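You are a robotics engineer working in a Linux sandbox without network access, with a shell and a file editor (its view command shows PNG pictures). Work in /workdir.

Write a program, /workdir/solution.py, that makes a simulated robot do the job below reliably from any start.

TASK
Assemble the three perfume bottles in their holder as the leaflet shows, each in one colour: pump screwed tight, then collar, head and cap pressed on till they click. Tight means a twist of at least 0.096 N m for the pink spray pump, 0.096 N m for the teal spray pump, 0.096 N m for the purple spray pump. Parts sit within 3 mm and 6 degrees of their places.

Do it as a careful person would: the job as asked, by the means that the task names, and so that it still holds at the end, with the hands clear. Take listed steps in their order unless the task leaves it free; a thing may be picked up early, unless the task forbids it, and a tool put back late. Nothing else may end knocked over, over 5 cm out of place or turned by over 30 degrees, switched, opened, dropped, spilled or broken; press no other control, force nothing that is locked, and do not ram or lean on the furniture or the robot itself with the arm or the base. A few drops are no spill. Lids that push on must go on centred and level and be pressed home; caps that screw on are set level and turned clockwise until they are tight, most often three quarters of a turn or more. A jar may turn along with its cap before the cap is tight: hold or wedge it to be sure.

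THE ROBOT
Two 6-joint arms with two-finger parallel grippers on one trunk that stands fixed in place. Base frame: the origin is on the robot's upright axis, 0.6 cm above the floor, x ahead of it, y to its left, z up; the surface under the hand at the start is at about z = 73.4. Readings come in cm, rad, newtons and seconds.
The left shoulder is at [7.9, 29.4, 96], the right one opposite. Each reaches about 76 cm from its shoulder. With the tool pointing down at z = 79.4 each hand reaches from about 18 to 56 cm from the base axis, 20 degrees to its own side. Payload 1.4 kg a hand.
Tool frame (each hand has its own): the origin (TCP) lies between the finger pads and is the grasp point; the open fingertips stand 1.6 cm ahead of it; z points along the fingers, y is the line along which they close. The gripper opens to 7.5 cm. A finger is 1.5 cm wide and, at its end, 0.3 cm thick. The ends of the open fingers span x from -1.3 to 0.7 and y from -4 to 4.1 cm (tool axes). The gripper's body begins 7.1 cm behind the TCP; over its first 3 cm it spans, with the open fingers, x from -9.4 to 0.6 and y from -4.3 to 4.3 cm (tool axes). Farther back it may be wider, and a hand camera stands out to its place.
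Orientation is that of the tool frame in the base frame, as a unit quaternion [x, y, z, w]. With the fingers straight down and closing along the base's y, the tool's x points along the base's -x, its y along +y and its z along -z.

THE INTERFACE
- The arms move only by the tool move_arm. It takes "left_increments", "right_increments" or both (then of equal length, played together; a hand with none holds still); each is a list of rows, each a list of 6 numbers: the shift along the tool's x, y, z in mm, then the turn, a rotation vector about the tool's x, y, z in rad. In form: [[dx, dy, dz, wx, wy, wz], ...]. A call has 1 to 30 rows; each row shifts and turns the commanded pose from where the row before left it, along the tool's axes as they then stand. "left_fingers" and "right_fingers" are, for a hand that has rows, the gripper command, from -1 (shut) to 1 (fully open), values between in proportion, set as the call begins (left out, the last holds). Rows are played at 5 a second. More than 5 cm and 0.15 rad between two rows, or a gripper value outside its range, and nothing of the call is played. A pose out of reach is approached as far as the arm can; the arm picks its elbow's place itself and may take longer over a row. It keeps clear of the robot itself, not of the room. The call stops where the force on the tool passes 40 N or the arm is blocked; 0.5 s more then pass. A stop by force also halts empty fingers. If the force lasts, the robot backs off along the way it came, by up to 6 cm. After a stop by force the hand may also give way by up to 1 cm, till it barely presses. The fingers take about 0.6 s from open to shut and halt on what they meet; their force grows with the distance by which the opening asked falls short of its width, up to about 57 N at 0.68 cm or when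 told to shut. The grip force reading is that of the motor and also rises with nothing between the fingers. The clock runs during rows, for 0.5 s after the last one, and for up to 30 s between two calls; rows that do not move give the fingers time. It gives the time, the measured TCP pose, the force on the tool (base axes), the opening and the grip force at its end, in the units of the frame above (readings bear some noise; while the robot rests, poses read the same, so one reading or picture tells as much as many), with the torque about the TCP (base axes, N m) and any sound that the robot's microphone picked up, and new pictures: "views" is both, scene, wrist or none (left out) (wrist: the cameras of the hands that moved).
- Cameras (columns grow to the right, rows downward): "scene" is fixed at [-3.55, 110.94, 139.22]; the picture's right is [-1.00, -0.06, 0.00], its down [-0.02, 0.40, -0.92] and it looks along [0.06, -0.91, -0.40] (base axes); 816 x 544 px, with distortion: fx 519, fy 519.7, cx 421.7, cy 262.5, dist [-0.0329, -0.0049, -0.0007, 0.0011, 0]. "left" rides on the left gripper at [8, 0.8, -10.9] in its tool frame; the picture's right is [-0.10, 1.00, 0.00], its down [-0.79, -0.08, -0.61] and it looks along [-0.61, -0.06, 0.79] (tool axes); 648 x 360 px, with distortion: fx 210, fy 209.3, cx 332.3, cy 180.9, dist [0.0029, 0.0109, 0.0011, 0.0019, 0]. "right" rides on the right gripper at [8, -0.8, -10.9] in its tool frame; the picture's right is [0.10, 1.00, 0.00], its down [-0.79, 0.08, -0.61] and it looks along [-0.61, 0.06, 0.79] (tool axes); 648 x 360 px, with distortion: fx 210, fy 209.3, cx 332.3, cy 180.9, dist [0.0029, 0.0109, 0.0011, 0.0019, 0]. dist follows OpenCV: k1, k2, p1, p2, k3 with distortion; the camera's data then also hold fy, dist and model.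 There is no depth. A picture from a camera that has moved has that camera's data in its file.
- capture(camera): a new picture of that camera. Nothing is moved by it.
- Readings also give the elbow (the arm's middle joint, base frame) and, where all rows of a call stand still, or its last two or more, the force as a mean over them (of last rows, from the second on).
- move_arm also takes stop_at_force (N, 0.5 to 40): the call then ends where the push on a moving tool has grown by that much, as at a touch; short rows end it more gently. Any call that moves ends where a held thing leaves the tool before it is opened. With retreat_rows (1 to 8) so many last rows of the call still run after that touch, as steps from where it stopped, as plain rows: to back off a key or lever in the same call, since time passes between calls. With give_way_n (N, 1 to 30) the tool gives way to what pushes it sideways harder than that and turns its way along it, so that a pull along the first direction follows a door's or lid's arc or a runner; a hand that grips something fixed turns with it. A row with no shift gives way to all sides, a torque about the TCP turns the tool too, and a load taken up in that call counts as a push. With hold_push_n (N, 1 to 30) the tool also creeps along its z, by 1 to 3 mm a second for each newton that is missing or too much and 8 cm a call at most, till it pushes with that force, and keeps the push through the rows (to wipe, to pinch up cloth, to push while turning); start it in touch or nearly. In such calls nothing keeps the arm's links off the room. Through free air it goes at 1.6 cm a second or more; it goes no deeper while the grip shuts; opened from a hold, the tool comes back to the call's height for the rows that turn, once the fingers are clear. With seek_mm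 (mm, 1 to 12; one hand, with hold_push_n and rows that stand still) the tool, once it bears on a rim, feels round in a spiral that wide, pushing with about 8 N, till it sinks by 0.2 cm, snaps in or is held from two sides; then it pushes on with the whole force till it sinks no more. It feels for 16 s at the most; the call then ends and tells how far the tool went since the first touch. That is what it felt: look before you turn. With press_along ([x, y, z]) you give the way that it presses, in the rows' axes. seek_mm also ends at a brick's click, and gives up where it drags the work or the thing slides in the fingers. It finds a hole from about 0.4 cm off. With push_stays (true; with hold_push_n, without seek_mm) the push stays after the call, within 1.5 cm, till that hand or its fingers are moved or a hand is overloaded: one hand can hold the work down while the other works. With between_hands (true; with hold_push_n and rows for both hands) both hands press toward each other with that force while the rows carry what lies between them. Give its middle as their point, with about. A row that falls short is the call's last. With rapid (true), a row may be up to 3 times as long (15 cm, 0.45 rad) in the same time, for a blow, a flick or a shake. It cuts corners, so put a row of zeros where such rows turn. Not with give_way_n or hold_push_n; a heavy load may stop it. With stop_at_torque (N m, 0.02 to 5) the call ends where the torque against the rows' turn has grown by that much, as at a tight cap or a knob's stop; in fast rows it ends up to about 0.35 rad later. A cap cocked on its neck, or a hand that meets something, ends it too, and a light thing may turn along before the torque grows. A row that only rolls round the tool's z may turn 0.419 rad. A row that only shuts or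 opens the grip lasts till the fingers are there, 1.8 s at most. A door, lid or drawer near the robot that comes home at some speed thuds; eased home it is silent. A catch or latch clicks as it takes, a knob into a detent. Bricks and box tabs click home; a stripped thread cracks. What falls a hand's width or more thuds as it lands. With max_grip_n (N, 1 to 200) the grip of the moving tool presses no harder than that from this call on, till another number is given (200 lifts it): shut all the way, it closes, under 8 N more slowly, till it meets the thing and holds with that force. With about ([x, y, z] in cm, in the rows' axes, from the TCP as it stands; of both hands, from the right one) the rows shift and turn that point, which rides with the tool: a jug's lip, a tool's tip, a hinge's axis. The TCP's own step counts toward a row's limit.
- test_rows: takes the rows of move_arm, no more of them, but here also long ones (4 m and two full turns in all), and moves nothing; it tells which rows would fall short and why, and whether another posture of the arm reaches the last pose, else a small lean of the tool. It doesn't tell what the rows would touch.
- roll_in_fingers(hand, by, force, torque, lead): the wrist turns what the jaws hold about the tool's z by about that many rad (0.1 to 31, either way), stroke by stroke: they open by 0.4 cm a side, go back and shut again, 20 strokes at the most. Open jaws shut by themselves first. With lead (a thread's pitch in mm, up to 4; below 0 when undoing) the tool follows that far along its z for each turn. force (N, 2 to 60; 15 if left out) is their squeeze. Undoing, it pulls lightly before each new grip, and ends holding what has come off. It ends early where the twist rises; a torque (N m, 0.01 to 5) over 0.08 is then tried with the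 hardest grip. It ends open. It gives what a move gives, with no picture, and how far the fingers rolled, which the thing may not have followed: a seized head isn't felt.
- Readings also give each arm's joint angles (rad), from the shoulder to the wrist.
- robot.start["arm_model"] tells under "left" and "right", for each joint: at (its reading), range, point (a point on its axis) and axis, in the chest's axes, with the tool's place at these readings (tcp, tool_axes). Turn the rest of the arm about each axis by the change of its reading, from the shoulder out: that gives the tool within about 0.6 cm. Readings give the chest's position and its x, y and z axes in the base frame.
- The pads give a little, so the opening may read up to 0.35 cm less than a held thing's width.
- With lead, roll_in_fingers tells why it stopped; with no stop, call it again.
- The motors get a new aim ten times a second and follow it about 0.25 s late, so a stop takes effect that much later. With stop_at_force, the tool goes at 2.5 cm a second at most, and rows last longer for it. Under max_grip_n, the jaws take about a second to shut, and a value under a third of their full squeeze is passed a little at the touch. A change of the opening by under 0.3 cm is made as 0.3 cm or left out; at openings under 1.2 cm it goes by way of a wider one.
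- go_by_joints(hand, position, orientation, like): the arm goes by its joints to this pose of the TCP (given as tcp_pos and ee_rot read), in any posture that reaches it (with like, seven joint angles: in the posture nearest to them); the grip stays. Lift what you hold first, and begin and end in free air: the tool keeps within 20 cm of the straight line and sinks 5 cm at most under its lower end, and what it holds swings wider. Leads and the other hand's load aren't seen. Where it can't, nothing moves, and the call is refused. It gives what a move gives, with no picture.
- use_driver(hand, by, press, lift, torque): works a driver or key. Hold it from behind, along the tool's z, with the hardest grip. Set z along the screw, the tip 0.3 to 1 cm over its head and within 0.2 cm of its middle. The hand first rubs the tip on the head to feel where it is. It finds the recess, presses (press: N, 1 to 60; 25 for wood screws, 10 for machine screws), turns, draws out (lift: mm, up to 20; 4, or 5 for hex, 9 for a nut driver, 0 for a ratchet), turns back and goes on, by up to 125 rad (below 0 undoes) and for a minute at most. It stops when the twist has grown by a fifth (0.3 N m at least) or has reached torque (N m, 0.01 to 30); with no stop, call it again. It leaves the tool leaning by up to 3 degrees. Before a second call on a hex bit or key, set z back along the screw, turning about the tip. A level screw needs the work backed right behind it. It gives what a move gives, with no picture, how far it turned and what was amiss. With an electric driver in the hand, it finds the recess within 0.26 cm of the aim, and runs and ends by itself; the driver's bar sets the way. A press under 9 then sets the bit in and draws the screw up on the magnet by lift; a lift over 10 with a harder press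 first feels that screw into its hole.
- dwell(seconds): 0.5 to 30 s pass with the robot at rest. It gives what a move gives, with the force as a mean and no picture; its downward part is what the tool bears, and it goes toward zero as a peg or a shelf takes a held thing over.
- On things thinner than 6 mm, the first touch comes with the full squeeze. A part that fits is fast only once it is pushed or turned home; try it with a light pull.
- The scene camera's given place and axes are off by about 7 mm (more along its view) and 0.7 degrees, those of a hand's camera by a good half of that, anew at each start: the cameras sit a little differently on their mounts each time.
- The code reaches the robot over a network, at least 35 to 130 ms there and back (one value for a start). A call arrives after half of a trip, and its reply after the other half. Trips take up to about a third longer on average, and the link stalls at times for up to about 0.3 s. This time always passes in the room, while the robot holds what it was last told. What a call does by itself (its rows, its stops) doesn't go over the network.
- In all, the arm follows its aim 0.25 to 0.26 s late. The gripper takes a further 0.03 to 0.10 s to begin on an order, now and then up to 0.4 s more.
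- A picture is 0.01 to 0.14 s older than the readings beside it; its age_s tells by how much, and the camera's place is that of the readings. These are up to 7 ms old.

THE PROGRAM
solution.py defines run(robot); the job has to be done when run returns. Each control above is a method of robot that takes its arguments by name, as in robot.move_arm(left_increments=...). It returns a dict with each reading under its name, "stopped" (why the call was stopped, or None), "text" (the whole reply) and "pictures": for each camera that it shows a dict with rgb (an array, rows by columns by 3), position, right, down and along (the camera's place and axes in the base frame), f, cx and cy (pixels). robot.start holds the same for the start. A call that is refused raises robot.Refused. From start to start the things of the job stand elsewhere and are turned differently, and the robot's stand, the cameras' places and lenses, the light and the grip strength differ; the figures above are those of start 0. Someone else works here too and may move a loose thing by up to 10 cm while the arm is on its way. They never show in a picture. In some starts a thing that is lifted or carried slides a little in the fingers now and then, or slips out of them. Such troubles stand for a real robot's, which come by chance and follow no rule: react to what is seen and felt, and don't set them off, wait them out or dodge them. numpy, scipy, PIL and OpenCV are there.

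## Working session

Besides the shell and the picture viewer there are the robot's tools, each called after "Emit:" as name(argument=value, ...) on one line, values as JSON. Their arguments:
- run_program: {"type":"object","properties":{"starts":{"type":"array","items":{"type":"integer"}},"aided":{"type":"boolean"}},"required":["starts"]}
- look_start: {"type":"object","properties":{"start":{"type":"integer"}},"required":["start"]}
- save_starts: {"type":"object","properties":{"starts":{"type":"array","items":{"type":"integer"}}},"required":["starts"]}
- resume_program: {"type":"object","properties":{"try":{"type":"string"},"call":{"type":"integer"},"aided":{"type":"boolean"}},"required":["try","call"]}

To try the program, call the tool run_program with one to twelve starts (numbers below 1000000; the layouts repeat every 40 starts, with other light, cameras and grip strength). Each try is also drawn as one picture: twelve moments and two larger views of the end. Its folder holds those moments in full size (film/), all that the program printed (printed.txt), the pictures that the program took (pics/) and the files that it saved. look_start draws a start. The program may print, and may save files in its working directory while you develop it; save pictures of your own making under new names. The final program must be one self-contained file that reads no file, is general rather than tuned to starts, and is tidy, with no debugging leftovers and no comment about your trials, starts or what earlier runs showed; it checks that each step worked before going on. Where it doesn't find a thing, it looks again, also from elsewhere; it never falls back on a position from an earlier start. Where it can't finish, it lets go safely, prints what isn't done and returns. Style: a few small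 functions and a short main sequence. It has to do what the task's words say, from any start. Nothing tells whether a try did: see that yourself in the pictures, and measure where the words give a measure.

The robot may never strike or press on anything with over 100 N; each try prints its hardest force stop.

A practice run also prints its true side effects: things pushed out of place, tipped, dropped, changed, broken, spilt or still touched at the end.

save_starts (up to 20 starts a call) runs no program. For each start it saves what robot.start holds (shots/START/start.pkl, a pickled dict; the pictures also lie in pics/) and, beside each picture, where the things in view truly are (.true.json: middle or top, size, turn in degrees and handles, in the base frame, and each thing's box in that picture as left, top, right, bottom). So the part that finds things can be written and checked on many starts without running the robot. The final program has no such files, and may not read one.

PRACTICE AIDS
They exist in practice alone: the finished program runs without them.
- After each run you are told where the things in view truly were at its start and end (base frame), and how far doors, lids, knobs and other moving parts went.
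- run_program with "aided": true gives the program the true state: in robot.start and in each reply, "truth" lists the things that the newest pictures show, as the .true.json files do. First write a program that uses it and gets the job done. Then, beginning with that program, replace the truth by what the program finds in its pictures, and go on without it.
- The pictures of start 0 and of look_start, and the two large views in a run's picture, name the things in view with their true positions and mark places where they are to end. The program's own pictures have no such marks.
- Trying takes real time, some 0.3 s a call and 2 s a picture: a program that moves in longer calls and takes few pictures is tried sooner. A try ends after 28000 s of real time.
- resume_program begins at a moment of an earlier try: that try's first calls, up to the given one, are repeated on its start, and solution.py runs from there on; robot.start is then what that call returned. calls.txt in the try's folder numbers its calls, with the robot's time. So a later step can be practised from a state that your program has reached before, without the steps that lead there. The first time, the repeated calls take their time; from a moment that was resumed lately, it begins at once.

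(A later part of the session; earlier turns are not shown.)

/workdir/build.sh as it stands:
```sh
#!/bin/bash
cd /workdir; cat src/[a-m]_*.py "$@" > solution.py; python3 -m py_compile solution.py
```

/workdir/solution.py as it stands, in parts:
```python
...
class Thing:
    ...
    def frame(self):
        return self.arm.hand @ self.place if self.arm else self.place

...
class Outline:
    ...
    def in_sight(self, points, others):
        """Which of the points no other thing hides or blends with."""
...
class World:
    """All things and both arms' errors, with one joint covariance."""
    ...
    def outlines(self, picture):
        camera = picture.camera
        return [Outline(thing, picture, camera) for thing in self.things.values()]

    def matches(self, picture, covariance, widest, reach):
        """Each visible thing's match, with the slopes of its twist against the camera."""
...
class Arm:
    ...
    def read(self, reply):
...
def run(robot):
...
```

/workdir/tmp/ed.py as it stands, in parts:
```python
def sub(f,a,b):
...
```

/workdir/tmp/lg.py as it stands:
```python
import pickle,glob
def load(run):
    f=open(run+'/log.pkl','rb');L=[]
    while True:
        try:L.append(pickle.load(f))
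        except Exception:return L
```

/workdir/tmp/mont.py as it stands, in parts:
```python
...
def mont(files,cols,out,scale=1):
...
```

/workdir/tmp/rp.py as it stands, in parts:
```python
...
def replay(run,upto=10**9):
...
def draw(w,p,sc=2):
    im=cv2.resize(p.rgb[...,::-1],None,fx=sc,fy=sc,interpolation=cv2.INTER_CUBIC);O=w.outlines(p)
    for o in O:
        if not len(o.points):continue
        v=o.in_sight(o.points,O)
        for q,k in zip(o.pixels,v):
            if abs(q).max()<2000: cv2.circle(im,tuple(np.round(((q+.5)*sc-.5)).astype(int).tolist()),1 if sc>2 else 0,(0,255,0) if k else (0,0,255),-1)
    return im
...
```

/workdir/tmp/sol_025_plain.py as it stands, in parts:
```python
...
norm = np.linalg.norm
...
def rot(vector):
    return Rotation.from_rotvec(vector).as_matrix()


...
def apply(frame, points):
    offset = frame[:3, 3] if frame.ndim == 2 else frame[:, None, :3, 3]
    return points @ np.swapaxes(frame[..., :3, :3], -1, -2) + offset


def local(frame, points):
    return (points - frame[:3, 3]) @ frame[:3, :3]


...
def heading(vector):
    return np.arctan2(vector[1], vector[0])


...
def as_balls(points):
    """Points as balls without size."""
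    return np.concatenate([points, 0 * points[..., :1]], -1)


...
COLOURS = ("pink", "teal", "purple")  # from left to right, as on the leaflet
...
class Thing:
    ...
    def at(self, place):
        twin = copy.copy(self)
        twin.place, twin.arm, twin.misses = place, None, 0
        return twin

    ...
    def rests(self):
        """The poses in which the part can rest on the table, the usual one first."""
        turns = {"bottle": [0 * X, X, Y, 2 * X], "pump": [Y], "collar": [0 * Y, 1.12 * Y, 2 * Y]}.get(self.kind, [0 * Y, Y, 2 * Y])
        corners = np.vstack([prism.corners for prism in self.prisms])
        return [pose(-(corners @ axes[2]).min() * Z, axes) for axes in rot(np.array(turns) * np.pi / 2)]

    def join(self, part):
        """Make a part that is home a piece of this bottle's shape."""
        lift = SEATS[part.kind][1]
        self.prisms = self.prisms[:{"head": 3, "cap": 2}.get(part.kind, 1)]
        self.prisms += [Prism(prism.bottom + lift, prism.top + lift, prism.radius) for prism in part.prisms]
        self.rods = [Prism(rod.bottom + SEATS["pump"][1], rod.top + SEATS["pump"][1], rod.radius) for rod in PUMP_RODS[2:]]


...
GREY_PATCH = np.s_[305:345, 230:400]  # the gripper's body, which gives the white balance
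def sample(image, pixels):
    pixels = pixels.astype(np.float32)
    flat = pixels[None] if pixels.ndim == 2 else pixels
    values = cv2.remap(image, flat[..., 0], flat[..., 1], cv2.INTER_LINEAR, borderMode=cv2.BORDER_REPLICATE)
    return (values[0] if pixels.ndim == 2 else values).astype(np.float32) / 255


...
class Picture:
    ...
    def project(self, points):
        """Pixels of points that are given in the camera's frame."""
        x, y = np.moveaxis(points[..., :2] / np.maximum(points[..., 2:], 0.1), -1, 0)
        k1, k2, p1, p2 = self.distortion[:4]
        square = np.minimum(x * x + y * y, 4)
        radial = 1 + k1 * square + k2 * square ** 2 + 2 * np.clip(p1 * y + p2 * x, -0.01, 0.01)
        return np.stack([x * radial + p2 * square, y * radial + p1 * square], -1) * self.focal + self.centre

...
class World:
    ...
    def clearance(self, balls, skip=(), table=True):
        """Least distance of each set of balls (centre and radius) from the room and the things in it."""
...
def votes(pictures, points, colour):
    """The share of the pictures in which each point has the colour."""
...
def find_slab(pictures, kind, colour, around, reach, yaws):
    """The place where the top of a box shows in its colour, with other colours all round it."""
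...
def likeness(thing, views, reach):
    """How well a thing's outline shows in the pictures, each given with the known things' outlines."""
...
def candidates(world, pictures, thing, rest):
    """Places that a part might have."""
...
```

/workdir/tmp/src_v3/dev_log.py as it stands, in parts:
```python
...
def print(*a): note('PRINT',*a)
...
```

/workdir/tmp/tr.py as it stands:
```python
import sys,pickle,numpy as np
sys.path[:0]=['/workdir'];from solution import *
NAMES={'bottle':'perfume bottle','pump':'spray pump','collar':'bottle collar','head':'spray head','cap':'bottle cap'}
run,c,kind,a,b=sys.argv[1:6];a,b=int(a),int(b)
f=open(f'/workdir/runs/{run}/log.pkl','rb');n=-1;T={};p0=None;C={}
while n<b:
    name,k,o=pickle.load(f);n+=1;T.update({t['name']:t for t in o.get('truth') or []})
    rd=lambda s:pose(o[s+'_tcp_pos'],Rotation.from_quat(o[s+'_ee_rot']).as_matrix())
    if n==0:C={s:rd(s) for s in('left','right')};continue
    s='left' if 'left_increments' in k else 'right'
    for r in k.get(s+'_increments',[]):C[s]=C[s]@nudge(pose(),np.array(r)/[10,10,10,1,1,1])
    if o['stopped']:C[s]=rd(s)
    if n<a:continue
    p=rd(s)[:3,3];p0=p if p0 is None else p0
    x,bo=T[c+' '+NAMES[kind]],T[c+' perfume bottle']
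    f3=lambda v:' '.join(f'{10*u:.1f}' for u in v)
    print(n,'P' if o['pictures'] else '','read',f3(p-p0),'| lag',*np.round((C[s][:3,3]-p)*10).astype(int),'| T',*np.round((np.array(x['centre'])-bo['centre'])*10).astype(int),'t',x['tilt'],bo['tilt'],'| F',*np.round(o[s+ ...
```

View /workdir/tmp/a.png

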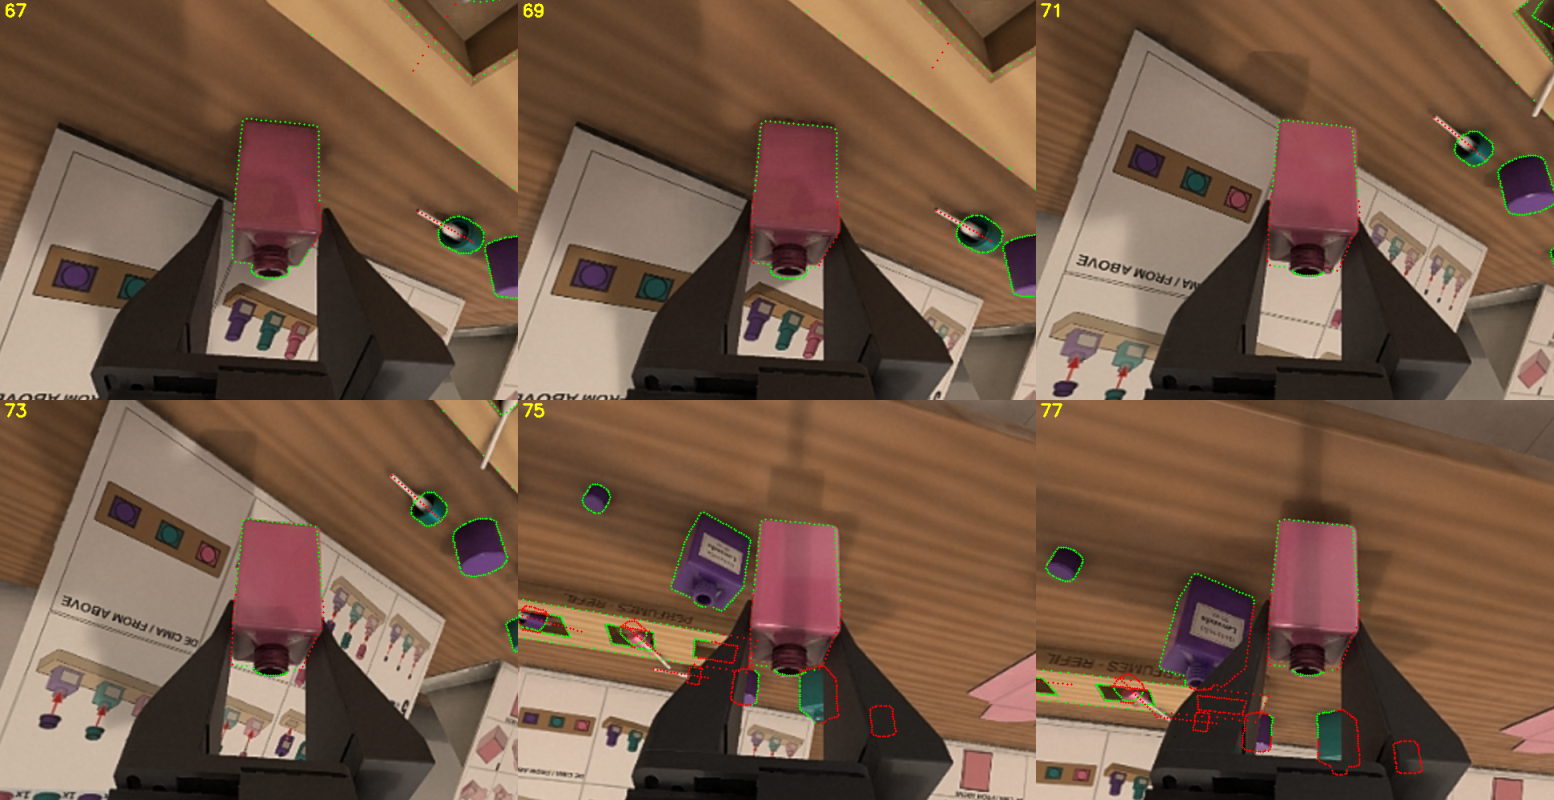

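```bash
cd /workdir/tmp && ls ../shots | wc -l; ls ../shots/0 ../shots/0/pics; cat > q5.py <<'E'
import json,glob,numpy as np
for s in range(40):
    T={}
    for f in glob.glob(f'/workdir/shots/{s}/**/*.true.json',recursive=True):
        d=json.load(open(f));d=d if isinstance(d,list) else d.get('things',d)
        for t in d:T[t['name']]=t
    if s==0:print(list(T.values())[0], list(T))
    P={k:v for k,v in T.items() if any(x in k for x in('perfume bottle','spray','bottle c'))}
    z0=np.median([v['foot_top_z'][0] for v in P.values()])
    odd=[]
    for k,v in P.items():
        c=np.array(v['centre']);r=min(np.hypot(c[0]-6,c[1]-30),np.hypot(c[0]-6,c[1]+30))
        w=[]
        if 'pump' in k and (c[2]-z0>1.3 or abs(v['tilt']-90)>20):w.append(f"z{c[2]-z0:.1f} t{v['tilt']}")
        if 'pump' not in k and (v['tilt']>5 or v['foot_top_z'][0]-z0>.3):w.append(f"foot{v['foot_top_z'][0]-z0:.1f} t{v['tilt']}")
        if r>61:w.append(f'far{r:.0f}')
        if c[0]<21:w.append(f'near{c[0]:.0f},{c[1]:.0f}')
        if w:odd.append(k.split()[0][:2]+'-'+k.split()[-1]+' '+' '.join(w))
    print(s,len(P),'; '.join(odd))
E
python q5.py
```

```text
40
../shots/0:
pics
start.pkl

../shots/0/pics:
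000_left.json
000_left.png
000_left.true.json
000_right.json
000_right.png
000_right.true.json
000_scene.json
000_scene.png
000_scene.true.json
{'name': 'pink perfume bottle', 'centre': [49.6, 16.4, 76.5], 'size': [4.2, 3.4, 6.2], 'yaw': -8.0, 'tilt': 0, 'foot_top_z': [73.4, 79.6], 'box': [315, 163, 336, 198]} ['pink perfume bottle', 'teal perfume bottle', 'purple perfume bottle', 'pink spray pump', 'pink bottle collar', 'pink spray head', 'pink bottle cap', 'teal spray pump', 'teal bottle collar', 'teal spray head', 'teal bottle cap', 'purple spray pump', 'purple bottle collar', 'purple spray head', 'purple bottle cap', 'pink gift box lid flap']
0 15 te-pump z2.3 t131
1 15 pu-pump z2.1 t103
2 16 pi-collar near20,-4
3 15 pi-cap far65
4 13 te-collar far63; pu-head far66; pu-cap near20,10
5 15 
6 15 
7 15 pi-bottle far61; pi-pump far64; te-collar far67; pu-collar far61
8 15 
9 15 
10 15 
11 15 pu-pump near18,10; pu-cap near17,47
12 15 
13 15 
14 15 
15 15 pi-pump far65; te-cap far62
16 15 pi-collar far62; pi-head far62
17 15 pi-cap far64; pu-head far61
18 14 
19 15 
20 15 te-pump near18,-22; te-cap near19,3
21 15 pi-pump far61
22 15 
23 15 pi-pump z1.9 t112; te-collar far62
24 15 
25 15 pi-bottle near19,26; pu-bottle near21,-0; pi-pump z3.2 t90
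26 16 
27 15 pi-pump z2.2 t103; pu-pump z2.2 t104
28 15 pi-collar far66; pu-pump far64; pu-head far61
29 15 
30 15 te-pump far61
31 15 
32 15 
33 15 
34 14 
35 14 te-collar far63
36 15 
37 15 
38 14 
39 15 pu-cap far62
```

```bash
cd /workdir/tmp && python tr.py 025_start26 pink pump 311 392 | grep " P " | cut -c1-110; python show.py 025_start26 z 324 333 343 353 360 368
```

```text
311 P read 0.0 0.0 0.0 | lag -5 4 -29 | T 0 0 18 t 0 0 | F 1 0 0 
314 P read 13.6 -2.0 13.7 | lag 2 -2 -2 | T 0 0 18 t 0 0 | F -2 2 0 
316 P read 17.7 -4.7 -33.4 | lag 0 -1 -2 | T 0 0 18 t 0 0 | F 0 2 0 
320 P read 16.9 -5.3 -70.6 | lag -1 0 -1 | T 0 0 18 t 0 0 | F 1 0 1 
325 P read 16.6 -3.3 -77.7 | lag 0 1 -2 | T 0 0 18 t 0 0 | F 1 0 0 
334 P read 14.9 -2.2 -79.0 | lag 1 0 -1 | T 0 0 17 t 0 0 | F 0 1 0 
344 P read 17.3 -3.2 -78.5 | lag 1 0 -1 | T 0 0 16 t 0 0 | F 0 1 0 
356 P read 13.8 -4.0 -79.5 | lag 1 1 -2 | T 0 0 15 t 0 0 | F 0 1 1 
368 P read 16.6 -3.8 -79.1 | lag 2 0 -1 | T 0 0 14 t 0 0 | F -2 2 0 
372 P read 16.3 -0.7 4.6 | lag 0 -1 0 | T 0 0 14 t 0 0 | F -1 1 0 
374 P read 16.7 -2.6 -37.3 | lag 0 -1 -4 | T 0 0 14 t 0 0 | F 0 0 1 
378 P read 16.2 -3.0 -80.2 | lag 0 -1 -3 | T 0 0 14 t 0 0 | F 0 0 1 
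384 P read 14.6 -5.4 -82.2 | lag 1 -2 2 | T 0 0 14 t 0 0 | F 1 0 -1 
386 P read 14.2 -6.1 -81.9 | lag 1 -1 2 | T 0 0 15 t 1 1 | F 0 1 0 
388 P read 9.2 -6.0 3.4 | lag 2 -2 6 | T 0 0 15 t 2 2 | F 0 0 -1 
390 P read 14.6 -4.1 6.1 | lag 1 0 5 | T 0 1 14 t 5 5 | F 3 -2 -1 
392 P read 15.1 -3.1 -20.3 | lag 2 0 4 | T -1 1 14 t 6 6 | F 0 0 -1 
```

View /workdir/tmp/a.png

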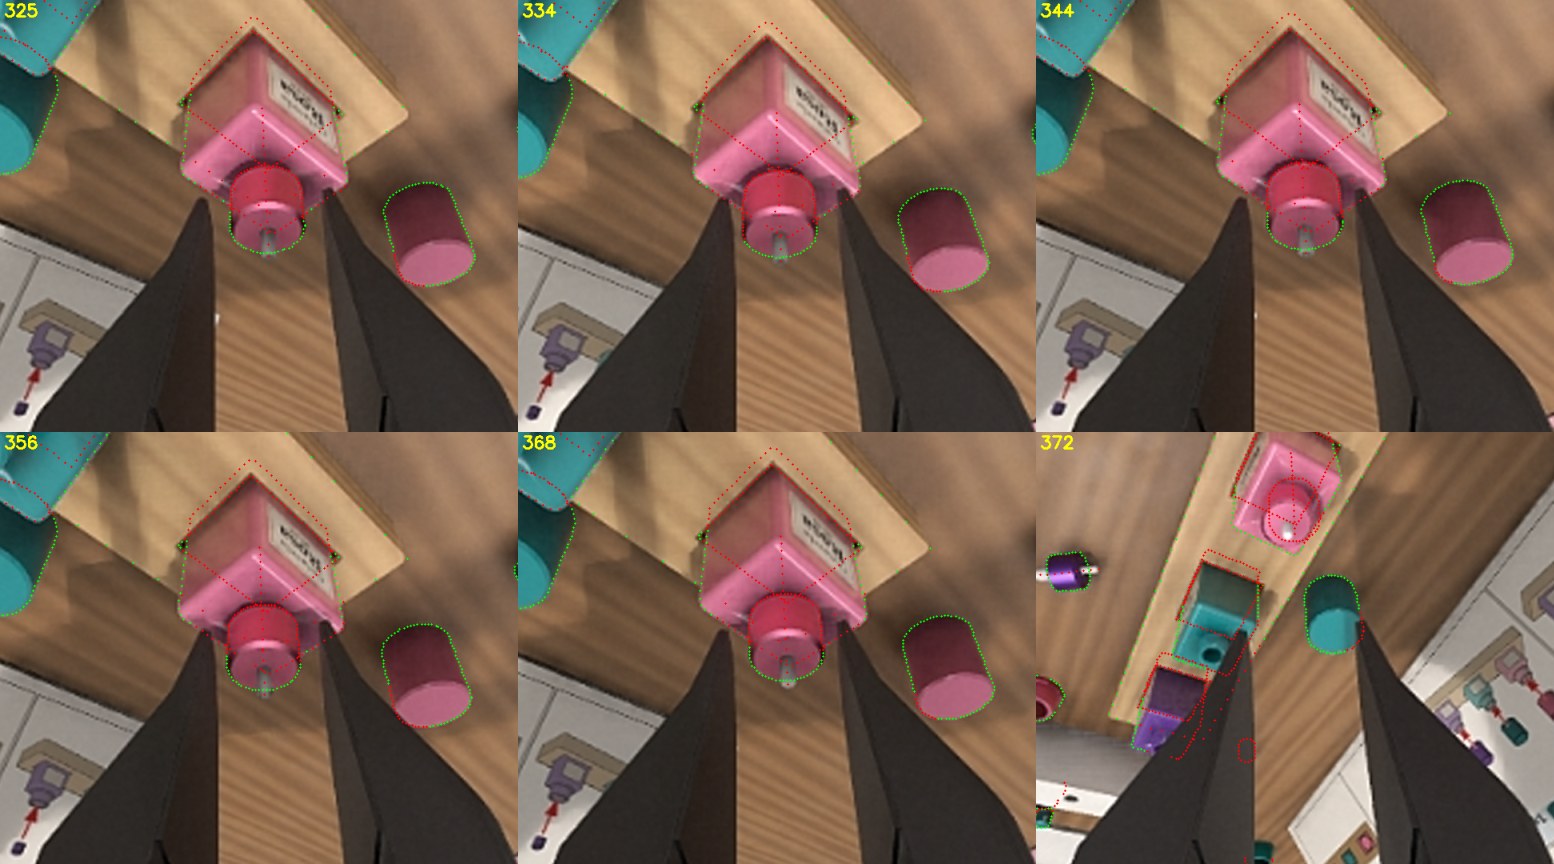

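```bash
cd /workdir/tmp && sed -n '/^def track/,/^def reach/p' src_v2/h_handle.py; sed -n '/^def check_hold/,/^def pick/p' src_v2/h_handle.py; cat ed.py; cat dry.py; cat mkw.py
```

```text
def track(world, arm, thing, deviations):
    """Look at a part that may have moved, and the farther around the worse it fits. Tells whether it is there."""
    world.doubt(str(thing), deviations)
    share = arm.look().get(thing, 1)
    for factor in (3, 12):
        if share < 0.45:
            world.doubt(str(thing), np.minimum(factor * np.asarray(deviations), [1, 1, 1, 0.2, 0.2, 0.2]))
            share = world.observe(arm.picture).get(thing, 1)
    return share > 0.25


def reach(world, arm, thing, grip):
def check_hold(world, arm):
    if not track(world, arm, arm.held, CARRIED):
        raise Trouble(f"the {arm.held} has shifted in the jaws")


def pick(world, arm, thing, grip):
def sub(f,a,b):
    f='/workdir/src/'+{'a':'a_geom','b':'b_things','c':'c_vision','d':'d_world','e':'e_arm','f':'f_find','g':'g_plan','h':'h_handle','i':'i_job','v':'dev_log'}[f]+'.py'
    s=open(f).read()
    if isinstance(a,tuple):
        assert s.count(a[0])==1,(a[0],s.count(a[0]));i=s.index(a[0]);j=s.index(a[1],i+1) if a[1] else len(s);s=s[:i]+b+s[j:]
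    else:
        assert s.count(a)==1,(f,a,s.count(a));s=s.replace(a,b)
    open(f,'w').write(s)
from rp import *
import solution as S,multiprocessing,traceback,os,pickle
def world(run):
    w,P,T=replay(run,46);w.overview=P=P[:20]
    find_fixtures(w,P);find_parts(w,P);review(w,P);review(w,P)
    for (c,k),t in list(w.lost.items()):
        x=T.get(c+' '+NAMES[k])
        if x and k!='pump':w.add(t.at(pose([x['centre'][0]-.3,x['centre'][1],0])),STANDING*.01)
    return w
def one(run):
    out=[];s=run.split('start')[1];t0=time.time()
    w=world(run)
    def play(a,commands,opening=None,**k):
        a.command=a.reading=commands[-1];a.squeeze=0
        if opening is not None:a.opening=opening
        a.take(Posture(a.aim(),np.zeros(6)))
    Arm.play=play;Arm.look=lambda a:{}
    for a in w.arms:a.command=a.reading
    S.shut=lambda a,size,f:setattr(a,'opening',size)
    def lower(a,goal,rim,depth):a.settle(shifted(goal,max(depth,0)*Z),.01);return max(depth,0)-.05
    S.lower=lower;S.press_home=lambda w,a,f:True;S.print=lambda x:out.append('!'+x[20:])
    def search(w,c,k):raise Trouble('lost '+c+k)
    S.search=search;S.stroke=lambda a,p,path:setattr(p,"turned",20) or True
    lean=lambda h:round(float(np.degrees(np.arctan2(-h[2,0],-h[2,2]))))
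    pm,ps,ca=S.plan_move,S.plan_strokes,S.carry
    def plan_move(w,t,aside=False):
        r=pm(w,t,aside)
        if not r[0] or r[0].score<4.5 or (not r[1] and (t.kind!='pump' or is_awkward(t,r[0].grip))): out.append(f"{t.colour[:2]}-{t.kind[:4]}:"+(f"{r[0].score:.1f}{r[0].arm.side[0]}{lean(t.frame@r[0].grip)}{'t' if width(t,r[0].grip)<1 else 'o' if is_awkward(t,r[0].grip) else ''}>{lean(r[0].grip) if r[1] else 'T'}" if r[0] else 'NONE'))
        return r
    def plan_strokes(w,p):r=ps(w,p);len(r[1])<12 and out.append(f"S{len(r[1])}/{lean(r[1][0])}");return r
    S.plan_move,S.plan_strokes=plan_move,plan_strokes
    try:S.assemble(w)
    except Exception:out.append(traceback.format_exc())
    o=[x for i,x in enumerate(out) if out[:i].count(x)<2 or x[0]=='S']
    return f"{s} left {len(steps_left(w))} {time.time()-t0:.0f}s "+' '.join(o)
if __name__=='__main__':
    for r in multiprocessing.Pool(2,maxtasksperchild=1).imap(one,sorted(sum([glob.glob('/workdir/runs/'+a) for a in sys.argv[1:]],[]),key=lambda r:int(r.split('start')[1]))):print(r,flush=True)
# cache surveyed worlds
from dry import *
def mk(run):
    w=world(run)
    for a in w.arms:a.robot=None;a.reply=None
    w.pictures=None
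    pickle.dump(w,open('/workdir/tmp/w%s.pkl'%run.split('start')[1],'wb'))
if __name__=='__main__':
    multiprocessing.Pool(2,maxtasksperchild=1).map(mk,sum([glob.glob('/workdir/runs/'+a) for a in sys.argv[1:]],[]),1)
```

```bash
cd /workdir/tmp && cat > rr.py <<'E'
# replay a run through its own program (without dev hooks)
import sys,pickle,types,os,numpy as np
NAMES={'bottle':'perfume bottle','pump':'spray pump','collar':'bottle collar','head':'spray head','cap':'bottle cap'}
class Done(BaseException):pass
class Rob:
    class Refused(Exception):pass
    def __init__(s,run,upto=10**9):
        s.f=open(f'/workdir/runs/{run}/log.pkl','rb');s.start=pickle.load(s.f)[2];s.n=0;s.upto=upto;s.truth={t['name']:t for t in s.start.get('truth') or []}
    def move_arm(s,**k):
        if s.n>=s.upto:raise Done
        try:_,kk,o=pickle.load(s.f)
        except EOFError:raise Done
        s.n+=1;s.truth.update({t['name']:t for t in o.get('truth') or []})
        if set(k)!=set(kk):print('DIVERGED',s.n);raise Done
        return o
    def true(s,t):return s.truth.get(t.colour+' '+NAMES[t.kind])
def module(run):
    src=open(f'/workdir/runs/{run}/solution.py').read().split('\nimport pickle, time')[0]
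    S=types.ModuleType('S');sys.modules['S']=S;exec(compile(src,'S','exec'),S.__dict__);return S
def go(S,R):
    try:S.run(R)
    except Done:pass
E
cat > q6.py <<'E'
from rr import *
import multiprocessing
def one(run):
    S=module(run);R=Rob(run);rows=[];S.print=lambda *a:None
    ob=S.World.observe;tr=S.track;cur={};last={}
    def observe(w,p):
        t=cur.get('t')
        first=t is not None and 'pre' not in cur
        if first:cur['pre']={m.thing:m.share for m,_ in w.matches(p,w.covariance,0,2)}.get(t,-1)
        r=ob(w,p)
        if first:
            O=w.outlines(p);o=[o for o in O if o.thing is t][0];cur['n']=int(o.in_sight(o.points,O).sum())
            cur['post']=r.get(t,-1);cur['prev']=last.get(str(t),-1);cur['tilt1']=np.degrees(np.arccos(np.clip(t.frame[2,2],-1,1)))
        last.update({str(k):v for k,v in r.items()})
        return r
    def track(w,a,t,d):
        cur.clear();cur['t']=t;r=tr(w,a,t,d)
        rows.append((run,R.n,str(t),bool(t.arm),sys._getframe(1).f_code.co_name,cur['n'],cur['prev'],cur['pre'],cur['post'],last.get(str(t),-1),cur['tilt1'],np.degrees(np.arccos(np.clip(t.frame[2,2],-1,1))),R.true(t)['tilt']));cur.clear();return r
    S.World.observe=observe;S.track=track;go(S,R);return rows
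if __name__=='__main__':
    runs=[f'023_start{s}' for s in (12,14,16,17,19)]+[f'025_start{s}' for s in (20,28,30)]
    pickle.dump(sum(multiprocessing.Pool(2,maxtasksperchild=1).map(one,runs,1),[]),open('tk.pkl','wb'))
E
export OMP_NUM_THREADS=1; time python q6.py
```

```text
real	5m36.269s
user	10m50.085s
sys	0m2.417s
```

```bash
cd /workdir/tmp && cat > q7.py <<'E'
import pickle,numpy as np,collections
np.set_printoptions(precision=2,suppress=True,linewidth=170)
R=pickle.load(open('tk.pkl','rb'));print(len(R))
G=collections.defaultdict(list)
for r in R:
    if r[8]>=0 and r[0].startswith('023'):G[r[2].split()[1],r[4]].append(r[5:10])
for k in sorted(G):
    v=np.array(G[k]);print(k,len(v),'n',np.percentile(v[:,0],[5,50]),'pre',np.percentile(v[:,2],[5,25,50]),'post',np.percentile(v[:,3],[0,5,25,50]))
print()
for r in R:
    if r[3] and r[6]>=0 and r[7]>=0 and r[7]<r[6]-.25: print(r[0][2:3],r[0][9:],r[1],r[2],r[5],np.array(r[6:10]),'tilt %.0f %.0f T %d'%r[10:])
print()
for r in R:
    if r[0].startswith('025') and abs(r[10]-r[11])>2: print(r[0][9:],r[1],r[2],r[4],r[5],np.array(r[6:10]),'tilt %.0f %.0f T %d'%r[10:])
E
python q7.py
```

```text
1947
('bottle', 'check') 42 n [69.05 90.  ] pre [0.   0.41 0.61] post [0.   0.61 0.73 0.87]
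('bottle', 'check_hold') 117 n [52. 76.] pre [0.45 0.55 0.62] post [0.32 0.47 0.57 0.64]
('bottle', 'free_hand') 2 n [69.95 78.5 ] pre [0.76 0.76 0.76] post [0.78 0.78 0.79 0.79]
('bottle', 'grasp') 19 n [52.8 74. ] pre [0.33 0.45 0.51] post [0.42 0.43 0.6  0.63]
('bottle', 'withdraw') 234 n [50.  68.5] pre [0.39 0.57 0.69] post [0.1  0.52 0.67 0.76]
('cap', 'check') 30 n [75.7 90. ] pre [0.43 0.68 0.82] post [0.8  0.82 0.9  1.  ]
('cap', 'check_hold') 71 n [29. 43.] pre [0.38 0.53 0.69] post [0.37 0.4  0.53 0.69]
('cap', 'grasp') 15 n [49. 53.] pre [0.09 0.29 0.64] post [0.64 0.64 0.67 0.69]
('collar', 'check') 34 n [48.3 79.5] pre [0.37 0.56 0.81] post [0.48 0.65 0.88 1.  ]
('collar', 'check_hold') 103 n [23. 38.] pre [0.56 0.95 1.  ] post [0.06 0.72 0.97 1.  ]
('collar', 'free_hand') 2 n [57. 57.] pre [1. 1. 1.] post [1. 1. 1. 1.]
('collar', 'grasp') 17 n [26. 55.] pre [0.32 0.58 0.79] post [0.58 0.59 0.83 0.97]
('collar', 'withdraw') 6 n [55.75 80.5 ] pre [0.37 0.82 0.87] post [0.99 0.99 1.   1.  ]
('head', 'check') 30 n [37.45 43.5 ] pre [0.45 0.71 0.92] post [0.87 0.87 0.93 1.  ]
('head', 'check_hold') 48 n [12. 16.] pre [0.5  0.6  0.73] post [0.5  0.5  0.61 0.73]
('head', 'grasp') 13 n [14.6 16. ] pre [0.24 0.43 0.53] post [0.5  0.54 0.62 0.74]
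('pump', 'check') 73 n [13. 55.] pre [0.14 0.54 0.72] post [0.   0.55 0.69 0.83]
('pump', 'check_hold') 104 n [14.15 27.  ] pre [0.21 0.62 0.81] post [0.   0.21 0.69 0.82]
('pump', 'free_hand') 3 n [14.3 17. ] pre [0. 0. 0.] post [0. 0. 0. 0.]
('pump', 'grasp') 24 n [15.9 28.5] pre [0.05 0.35 0.58] post [0.26 0.34 0.55 0.72]
('pump', 'screw') 136 n [12.75 26.5 ] pre [0.13 0.4  0.62] post [0.47 0.61 0.72 0.8 ]
('pump', 'withdraw') 56 n [12.75 55.5 ] pre [0.21 0.51 0.72] post [0.29 0.53 0.78 0.84]

3 12 335 purple bottle 80 [0.68 0.38 0.38 0.62] tilt 2 1 T 1
3 12 490 pink pump 26 [0.52 0.19 0.19 0.88] tilt 90 87 T 88
3 12 492 pink pump 15 [0.88 0.13 0.13 1.  ] tilt 1 1 T 2
3 12 786 teal pump 30 [0.76 0.45 0.5  0.5 ] tilt 1 1 T 4
3 12 1002 purple pump 20 [0.94 0.6  1.   1.  ] tilt 90 90 T 90
3 12 1317 purple collar 55 [1.   0.73 0.73 0.73] tilt 0 0 T 0
3 12 1558 pink cap 50 [1.   0.64 0.64 0.64] tilt 1 1 T 1
3 14 178 purple bottle 86 [0.91 0.39 0.4  0.8 ] tilt 2 3 T 2
3 14 1575 purple pump 14 [0.63 0.33 0.29 0.29] tilt 91 91 T 90
3 14 1812 pink collar 48 [0.65 0.24 0.85 0.85] tilt 0 0 T 0
3 14 2245 pink cap 50 [0.91 0.64 0.64 0.64] tilt 1 1 T 1
3 16 291 pink pump 17 [0.97 0.   0.   0.  ] tilt 1 1 T 1
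3 16 965 pink collar 33 [0.94 0.06 0.06 0.58] tilt 0 1 T 9
3 17 832 purple pump 32 [0.91 0.41 0.44 0.4 ] tilt 0 2 T 0
3 17 1195 pink collar 63 [0.61 0.34 0.79 0.79] tilt 0 0 T 1
3 17 1202 pink collar 37 [0.89 0.64 0.95 0.95] tilt 0 0 T 1
3 19 140 teal bottle 51 [1.   0.71 0.75 0.75] tilt 1 1 T 1
3 19 201 purple bottle 77 [0.58 0.26 0.36 0.61] tilt 1 2 T 2
3 19 270 pink pump 30 [0.8  0.47 0.47 0.47] tilt 1 1 T 1
3 19 275 pink pump 17 [0.33 0.06 0.06 0.06] tilt 0 0 T 1
3 19 323 pink pump 27 [0.93 0.5  1.   1.  ] tilt 87 87 T 90
3 19 358 pink pump 15 [1.   0.71 0.73 0.73] tilt 3 3 T 8
3 19 573 purple pump 33 [0.88 0.39 0.39 0.39] tilt 1 1 T 1
3 19 753 pink pump 14 [0.67 0.   0.   0.87] tilt 89 90 T 89
3 19 755 pink pump 14 [0.87 0.   0.   0.  ] tilt 1 1 T 1
3 19 1321 pink cap 38 [0.88 0.58 0.58 0.58] tilt 0 0 T 1
5 20 935 pink collar 54 [1.   0.52 0.59 0.82] tilt 12 5 T 0
5 20 1182 pink bottle 80 [0.93 0.44 0.71 0.71] tilt 1 1 T 1
5 28 206 teal bottle 62 [0.78 0.51 0.5  0.88] tilt 1 2 T 3
5 28 364 teal bottle 63 [0.81 0.32 0.31 0.88] tilt 5 6 T 2
5 28 414 teal bottle 74 [0.76 0.44 0.43 0.67] tilt 1 5 T 2
5 28 1594 purple collar 33 [1.   0.61 0.67 0.67] tilt 0 0 T 1
5 30 62 pink bottle 59 [0.8  0.52 0.57 0.94] tilt 0 5 T 2
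5 30 983 pink pump 26 [0.69 0.27 0.27 0.78] tilt 1 3 T 1
5 30 1286 pink collar 58 [0.71 0.23 0.74 0.74] tilt 0 0 T 1
5 30 1545 pink head 15 [0.95 0.13 1.   1.  ] tilt 0 0 T 1
5 30 1669 teal bottle 109 [0.64 0.28 0.66 0.66] tilt 1 1 T 0
5 30 1940 purple cap 51 [1.   0.65 0.67 0.67] tilt 1 1 T 1
5 30 2023 purple bottle 45 [0.91 0.63 0.76 0.76] tilt 1 1 T 1

20 704 purple pump check 58 [0.91 0.55 0.53 0.84] tilt 90 98 T 90
20 933 pink collar grasp 55 [0.68 0.52 0.58 1.  ] tilt 0 11 T 0
20 935 pink collar check_hold 54 [1.   0.52 0.59 0.82] tilt 12 5 T 0
20 1159 pink bottle withdraw 46 [0.51 0.38 0.41 0.65] tilt 1 5 T 0
28 57 pink bottle grasp 72 [0.49 0.55 0.43 0.73] tilt 0 6 T 0
28 183 teal bottle withdraw 100 [0.6  0.55 0.64 0.85] tilt 0 3 T 0
28 202 teal bottle check_hold 75 [0.69 0.46 0.6  0.79] tilt 1 5 T 1
28 253 teal bottle grasp 75 [0.53 0.47 0.6  0.77] tilt 0 6 T 0
28 297 purple bottle check_hold 91 [0.2  0.52 0.58 0.87] tilt 2 8 T 2
28 360 teal bottle grasp 77 [0.52 0.16 0.6  0.78] tilt 0 7 T 0
28 414 teal bottle check_hold 74 [0.76 0.44 0.43 0.67] tilt 1 5 T 2
28 552 pink pump check 54 [0.68 0.52 0.5  0.69] tilt 90 86 T 90
30 62 pink bottle check_hold 59 [0.8  0.52 0.57 0.94] tilt 0 5 T 2
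30 129 teal bottle grasp 70 [0.6  0.63 0.63 0.82] tilt 0 5 T 0
30 237 teal bottle withdraw 67 [0.97 0.18 0.18 0.61] tilt 0 3 T 0
30 240 teal bottle check 81 [0.61 0.16 0.09 0.75] tilt 3 1 T 0
30 322 purple bottle grasp 86 [0.55 0.56 0.62 0.81] tilt 0 6 T 0
30 423 purple bottle withdraw 78 [0.68 0.4  0.47 0.74] tilt 0 13 T 10
30 577 teal pump check 63 [0.85 0.59 0.6  0.95] tilt 91 96 T 90
30 1645 teal bottle withdraw 61 [0.7  0.24 0.44 0.69] tilt 0 5 T 0
30 1951 purple cap check_hold 30 [0.54 0.43 0.43 0.59] tilt 0 9 T 0
```

```bash
cd /workdir/tmp && cat > q8.py <<'E'
from rp import *
w,P,T=replay('/workdir/runs/025_start23',46);P=P[:20]
s,h=find_slab(P,'holder','pale',(45,5),30,np.arange(-1.2,1.21,.05));print(s,h.frame[:3,3])
ims=[]
for i in (6,7,15):
    ims+=[P[i].rgb[...,::-1],cv2.cvtColor(P[i].masks['pale'],8),cv2.cvtColor(P[i].masks['wooden'],8)]
mont(ims,3,'a.png',.7)
E
export OMP_NUM_THREADS=1; python q8.py
```

```text
0.19296956 [53.  -3.4  0. ]
```

View /workdir/tmp/a.png

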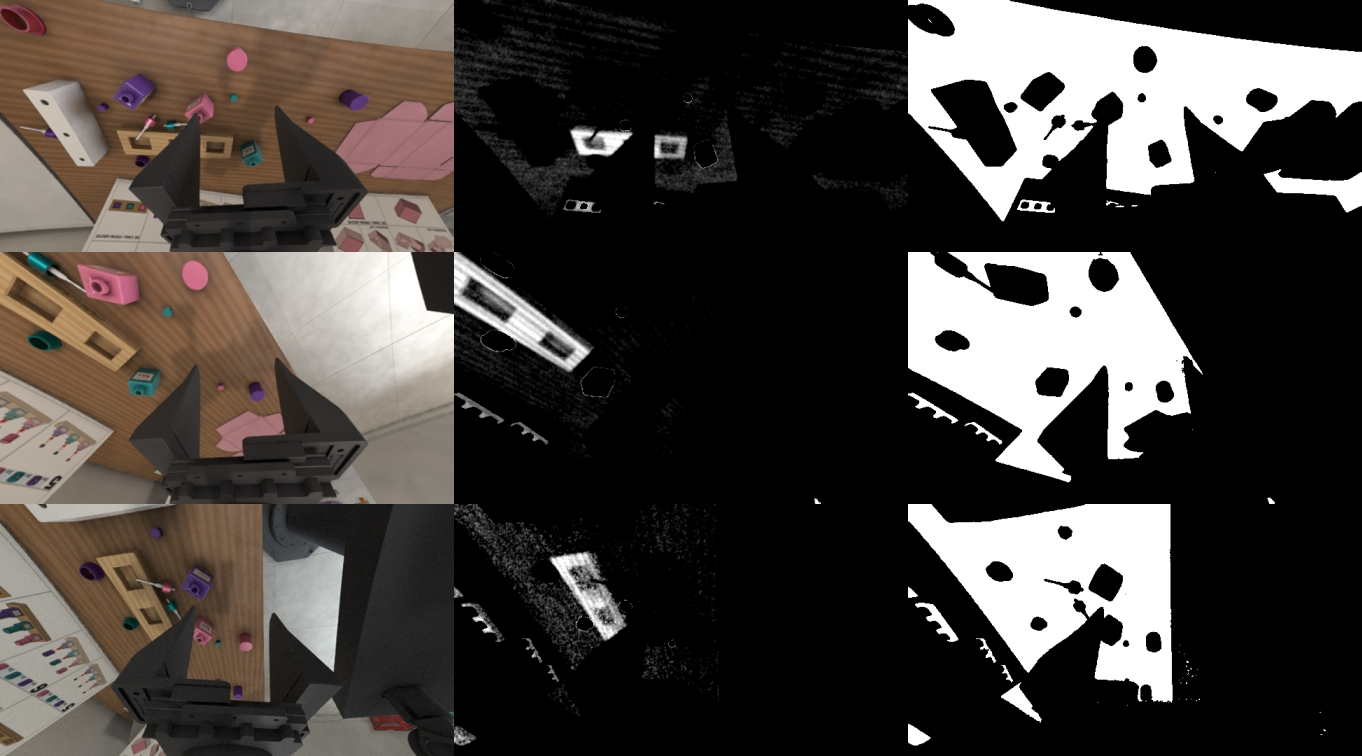

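```bash
cd /workdir/tmp && python - <<'E'
from ed import sub
sub('f','            if abs(rest[2, 2]) < 0.1:\n','            if abs(rest[2, 2]) < 0.1 and thing.kind != "pump":\n')
sub('f','score < 0.2:','score < 0.08:')
E
cd .. && ./build.sh && cd tmp && export OMP_NUM_THREADS=1 && python mkw.py '025_*' '020_start[01347]' && cat > q9.py <<'E'
from rp import *
ims=[]
for s,c in ((0,'teal'),(1,'purple'),(23,'pink'),(25,'pink'),(27,'pink'),(27,'purple'),(28,'purple')):
    w=pickle.load(open(f'w{s}.pkl','rb'))
    import json
    T={t['name']:t for f in glob.glob(f'/workdir/shots/{s}/pics/*.true.json') for t in (lambda d:d if isinstance(d,list) else d['things'])(json.load(open(f)))}
    x=T[c+' spray pump'];z0=T['pink perfume bottle']['foot_top_z'][0]
    off=w.things['teal','bottle'].middle-T['teal perfume bottle']['centre']
    q=np.array(x['centre'])+off;t=w.things.get((c,'pump'))
    print(s,c,x['centre'],x['yaw'],x['tilt'],x['size'],'holder-rel',local(w.things['pale','holder'].frame,q),'est',t and (apply(t.frame,-.9*Z)-q,np.degrees(np.arccos(t.frame[2,2]))))
    C=[]
    for p in w.overview:
        l=local(p.camera,q);u=p.project(l)
        if l[2]>1 and sample(p.free,u[None])[0]>.9 and (u>30).all() and (u<p.size-30).all():C.append((norm(l),p,u))
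    for _,p,u in sorted(C,key=lambda c:c[0])[:2]:
        im=draw(w,p,5);u=(u*5).astype(int);ims.append(im[u[1]-150:u[1]+150,u[0]-150:u[0]+150].copy());cv2.putText(ims[-1],str(s),(5,20),0,.7,(0,255,255),2)
mont(ims,4,'a.png',1)
E
python q9.py
```

```text
0 teal [46.1, 5.5, 75.7] 107.0 131 [2.1, 2.1, 6.7] holder-rel [3.85 0.69 2.33] est (array([ 0.02, -0.  , -0.05]), np.float64(131.81934658163703))
1 purple [43.9, 9.1, 76.8] 138.0 103 [2.1, 2.1, 6.7] holder-rel [-1.21  7.06  2.11] est (array([-0.01, -0.1 ,  0.11]), np.float64(102.6076506449268))
23 pink [47.5, -8.0, 76.5] -123.0 112 [2.1, 2.1, 6.7] holder-rel [-4.83 -6.54  1.9 ] est (array([ 0.32, -0.09, -0.06]), np.float64(113.43934044254092))
25 pink [40.8, 15.5, 76.7] -36.0 90 [2.1, 2.1, 6.7] holder-rel [3.67 1.45 3.19] est None
27 pink [51.9, -4.0, 76.0] -56.0 103 [2.1, 2.1, 6.7] holder-rel [1.55 1.79 2.22] est None
27 purple [47.8, -15.8, 76.0] 23.0 104 [2.1, 2.1, 6.7] holder-rel [ -0.92 -10.45   2.17] est (array([-0.46,  0.13,  0.08]), np.float64(104.15827962651808))
28 purple [69.6, -25.4, 74.3] 150.0 90 [2.1, 2.1, 6.7] holder-rel [ 11.43 -27.31   1.  ] est (array([-0.03, -0.03,  0.04]), np.float64(90.88602074034344))
```

View /workdir/tmp/a.png

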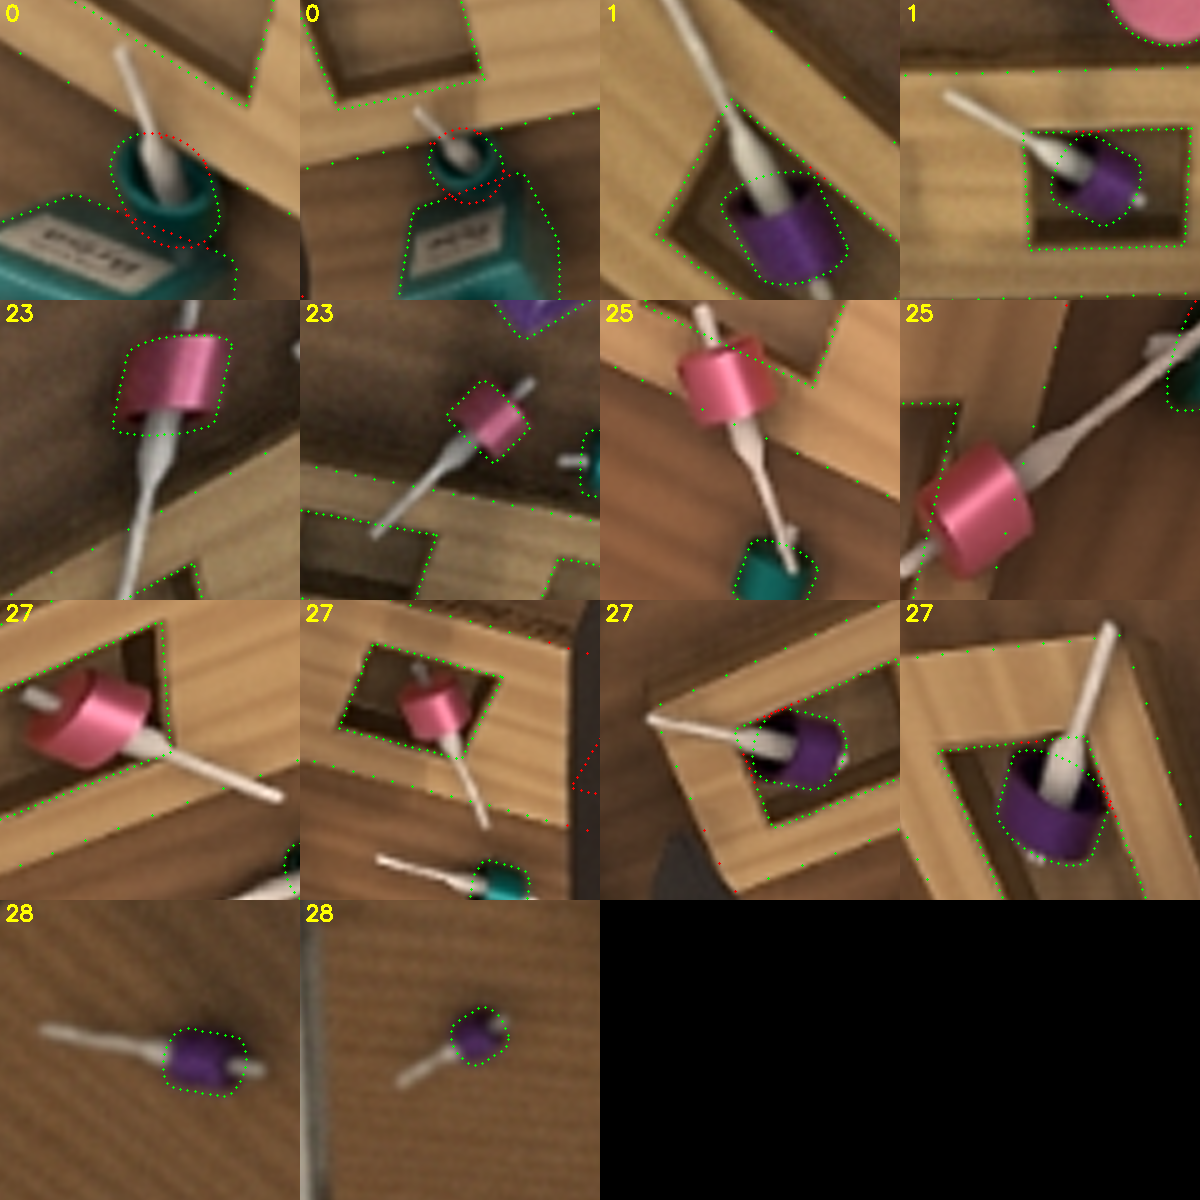

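```bash
cd /workdir/tmp && cat > q10.py <<'E'
from rp import *
for s,c in ((25,'pink'),(27,'pink')):
    w=pickle.load(open(f'w{s}.pkl','rb'));t=w.lost[c,'pump'];P=w.overview;H=w.things['pale','holder'].frame
    views=[(p,p.camera,w.outlines(p)) for p in P]
    for pl in candidates(w,P,t,t.rests()[0]):
        u=t.at(pl);l=likeness(u,views,4)
        if l>.25:print(s,local(H,u.middle),round(np.degrees(heading(pl[:3,2]))),round(np.degrees(np.arccos(pl[2,2]))),'%.2f %.2f'%(l,likeness(u,views,2)),w.clearance(as_balls(apply(pl,t.skin)),table=False))
E
export OMP_NUM_THREADS=1; python q10.py
```

```text
25 [3.24 0.17 1.03] -112 132 0.39 0.29 -0.7892189842696891
25 [ 3.44 -0.79  1.02] -99 118 0.26 0.13 -0.6440787237086039
25 [-1.34 14.94  1.72] 69 104 0.31 0.18 -0.402588044548432
25 [3.03 0.09 1.68] -117 118 0.41 0.30 -0.8301609935585985
25 [ 2.22 -0.69  1.68] -112 111 0.30 0.18 -0.8010494031384701
25 [2.81 0.32 2.38] -122 104 0.65 0.57 -0.7132568635507737
25 [3.16 1.54 2.38] -135 104 0.26 0.20 -0.7629550440700894
25 [ 1.92 -0.15  2.38] -122 104 0.42 0.24 -0.5474072939029804
25 [2.48 0.53 3.08] -126 91 0.61 0.60 -0.0586839225676532
27 [0.71 1.19 1.05] 32 104 0.59 0.51 -0.27672507720653916
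27 [0.12 0.77 1.05] 28 104 0.55 0.46 -0.27435630197708444
27 [ 1.25 -0.39  1.05] -12 97 0.28 0.14 -0.5920989804882308
27 [ -7.03 -14.     1.63] -21 139 0.34 0.17 -0.3182286024112768
27 [0.17 0.89 1.7 ] 32 84 0.57 0.55 0.013925935083414887
27 [0.73 0.02 1.7 ] 9 91 0.39 0.21 -0.5328937520086166
27 [ -7.52 -13.75   2.33] -167 97 0.26 0.12 0.060735792796238725
27 [-0.08  0.36  2.4 ] -145 91 0.46 0.42 0.21211704867185843
27 [-0.45  0.32  3.09] -149 77 0.37 0.30 -0.169811800805431
```

```bash
cd /workdir/tmp && export OMP_NUM_THREADS=1; python mkw.py '023_*' '020_start[25689]' '020_start1[01]'; ls w*.pkl | wc -l; cat > q11.py <<'E'
from rp import *
import json
def streaks(rgb):
    logs=np.log(cv2.GaussianBlur(rgb.astype(np.float32),(0,0),.7)+6);logs-=logs[GREY_PATCH].mean((0,1))
    th=lambda a:cv2.morphologyEx(a,cv2.MORPH_TOPHAT,np.ones((11,11)))
    a=th(logs.min(-1));b=th(logs.min(-1)-logs.max(-1));c=th(2*logs.min(-1)-logs.max(-1))
    f=lambda r:cv2.dilate(np.clip(r*500-50,0,255).astype(np.uint8),np.ones((3,3)))
    return dict(a=f(a),m=f(np.minimum(a,1.5*b)),m2=f(np.minimum(a,b)),c=f(np.minimum(a,.6*c)))
yaws,tilts=(g.ravel() for g in np.meshgrid(np.arange(0,6.28,.08),np.arange(1.1,2.5,.12)))
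axes=rot(np.outer(yaws,Z))@rot(np.outer(tilts,Y));res=[]
for f in sorted(glob.glob('w[0-9]*.pkl')):
    w=pickle.load(open(f,'rb'));s=int(f[1:-4]);H=w.things['pale','holder'].frame
    for p in w.overview:p.masks.update(streaks(p.rgb))
    for c in COLOURS:
        t=w.things.get((c,'pump'))
        if t:m,ax=t.middle,t.frame[:3,2]
        elif s==25:m,ax=apply(H,np.array([2.5,.5,3.15])),rot(np.radians(-126)*Z)[:,0]
        elif s==27:m,ax=apply(H,np.array([.2,.8,1.8])),rot(np.radians(-146)*Z)[:,0]
        else:print('none',s,c);continue
        near=axes[:,:,2]@ax>.8;r=[]
        for k in('a','m','m2','c'):
            v=votes(w.overview,m+axes[:,None,:,2]*np.array([1.3,-1.4,-2,-2.6,-3.2,-3.8,-4.4])[:,None],k).sum(1);r+=[v[near].max(),v[~near].max()]
        res.append([s]+r)
res=np.array(res)
for i in range(4):
    q=res[:,2+2*i]/res[:,1+2*i];o=np.argsort(-q)[:6];print(i,np.median(q),res[o,0],q[o],res[:,1+2*i].min())
E
python q11.py
```

```text
30
0 0.6164668262093971 [27. 15. 30.  3. 27. 10.] [1.04 0.99 0.98 0.96 0.96 0.96] 4.795820236206055
1 0.5817118844121305 [ 3.  3. 15. 30. 27. 10.] [1.01 1.01 0.99 0.96 0.95 0.94] 3.6689369678497314
2 0.6123325683392983 [ 3.  3. 23. 10. 30. 27.] [1.08 1.03 1.02 1.   0.99 0.99] 2.39981746673584
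3 0.5958877389549319 [15.  3. 30.  3. 27. 27.] [0.99 0.97 0.97 0.97 0.96 0.95] 4.504593372344971
```

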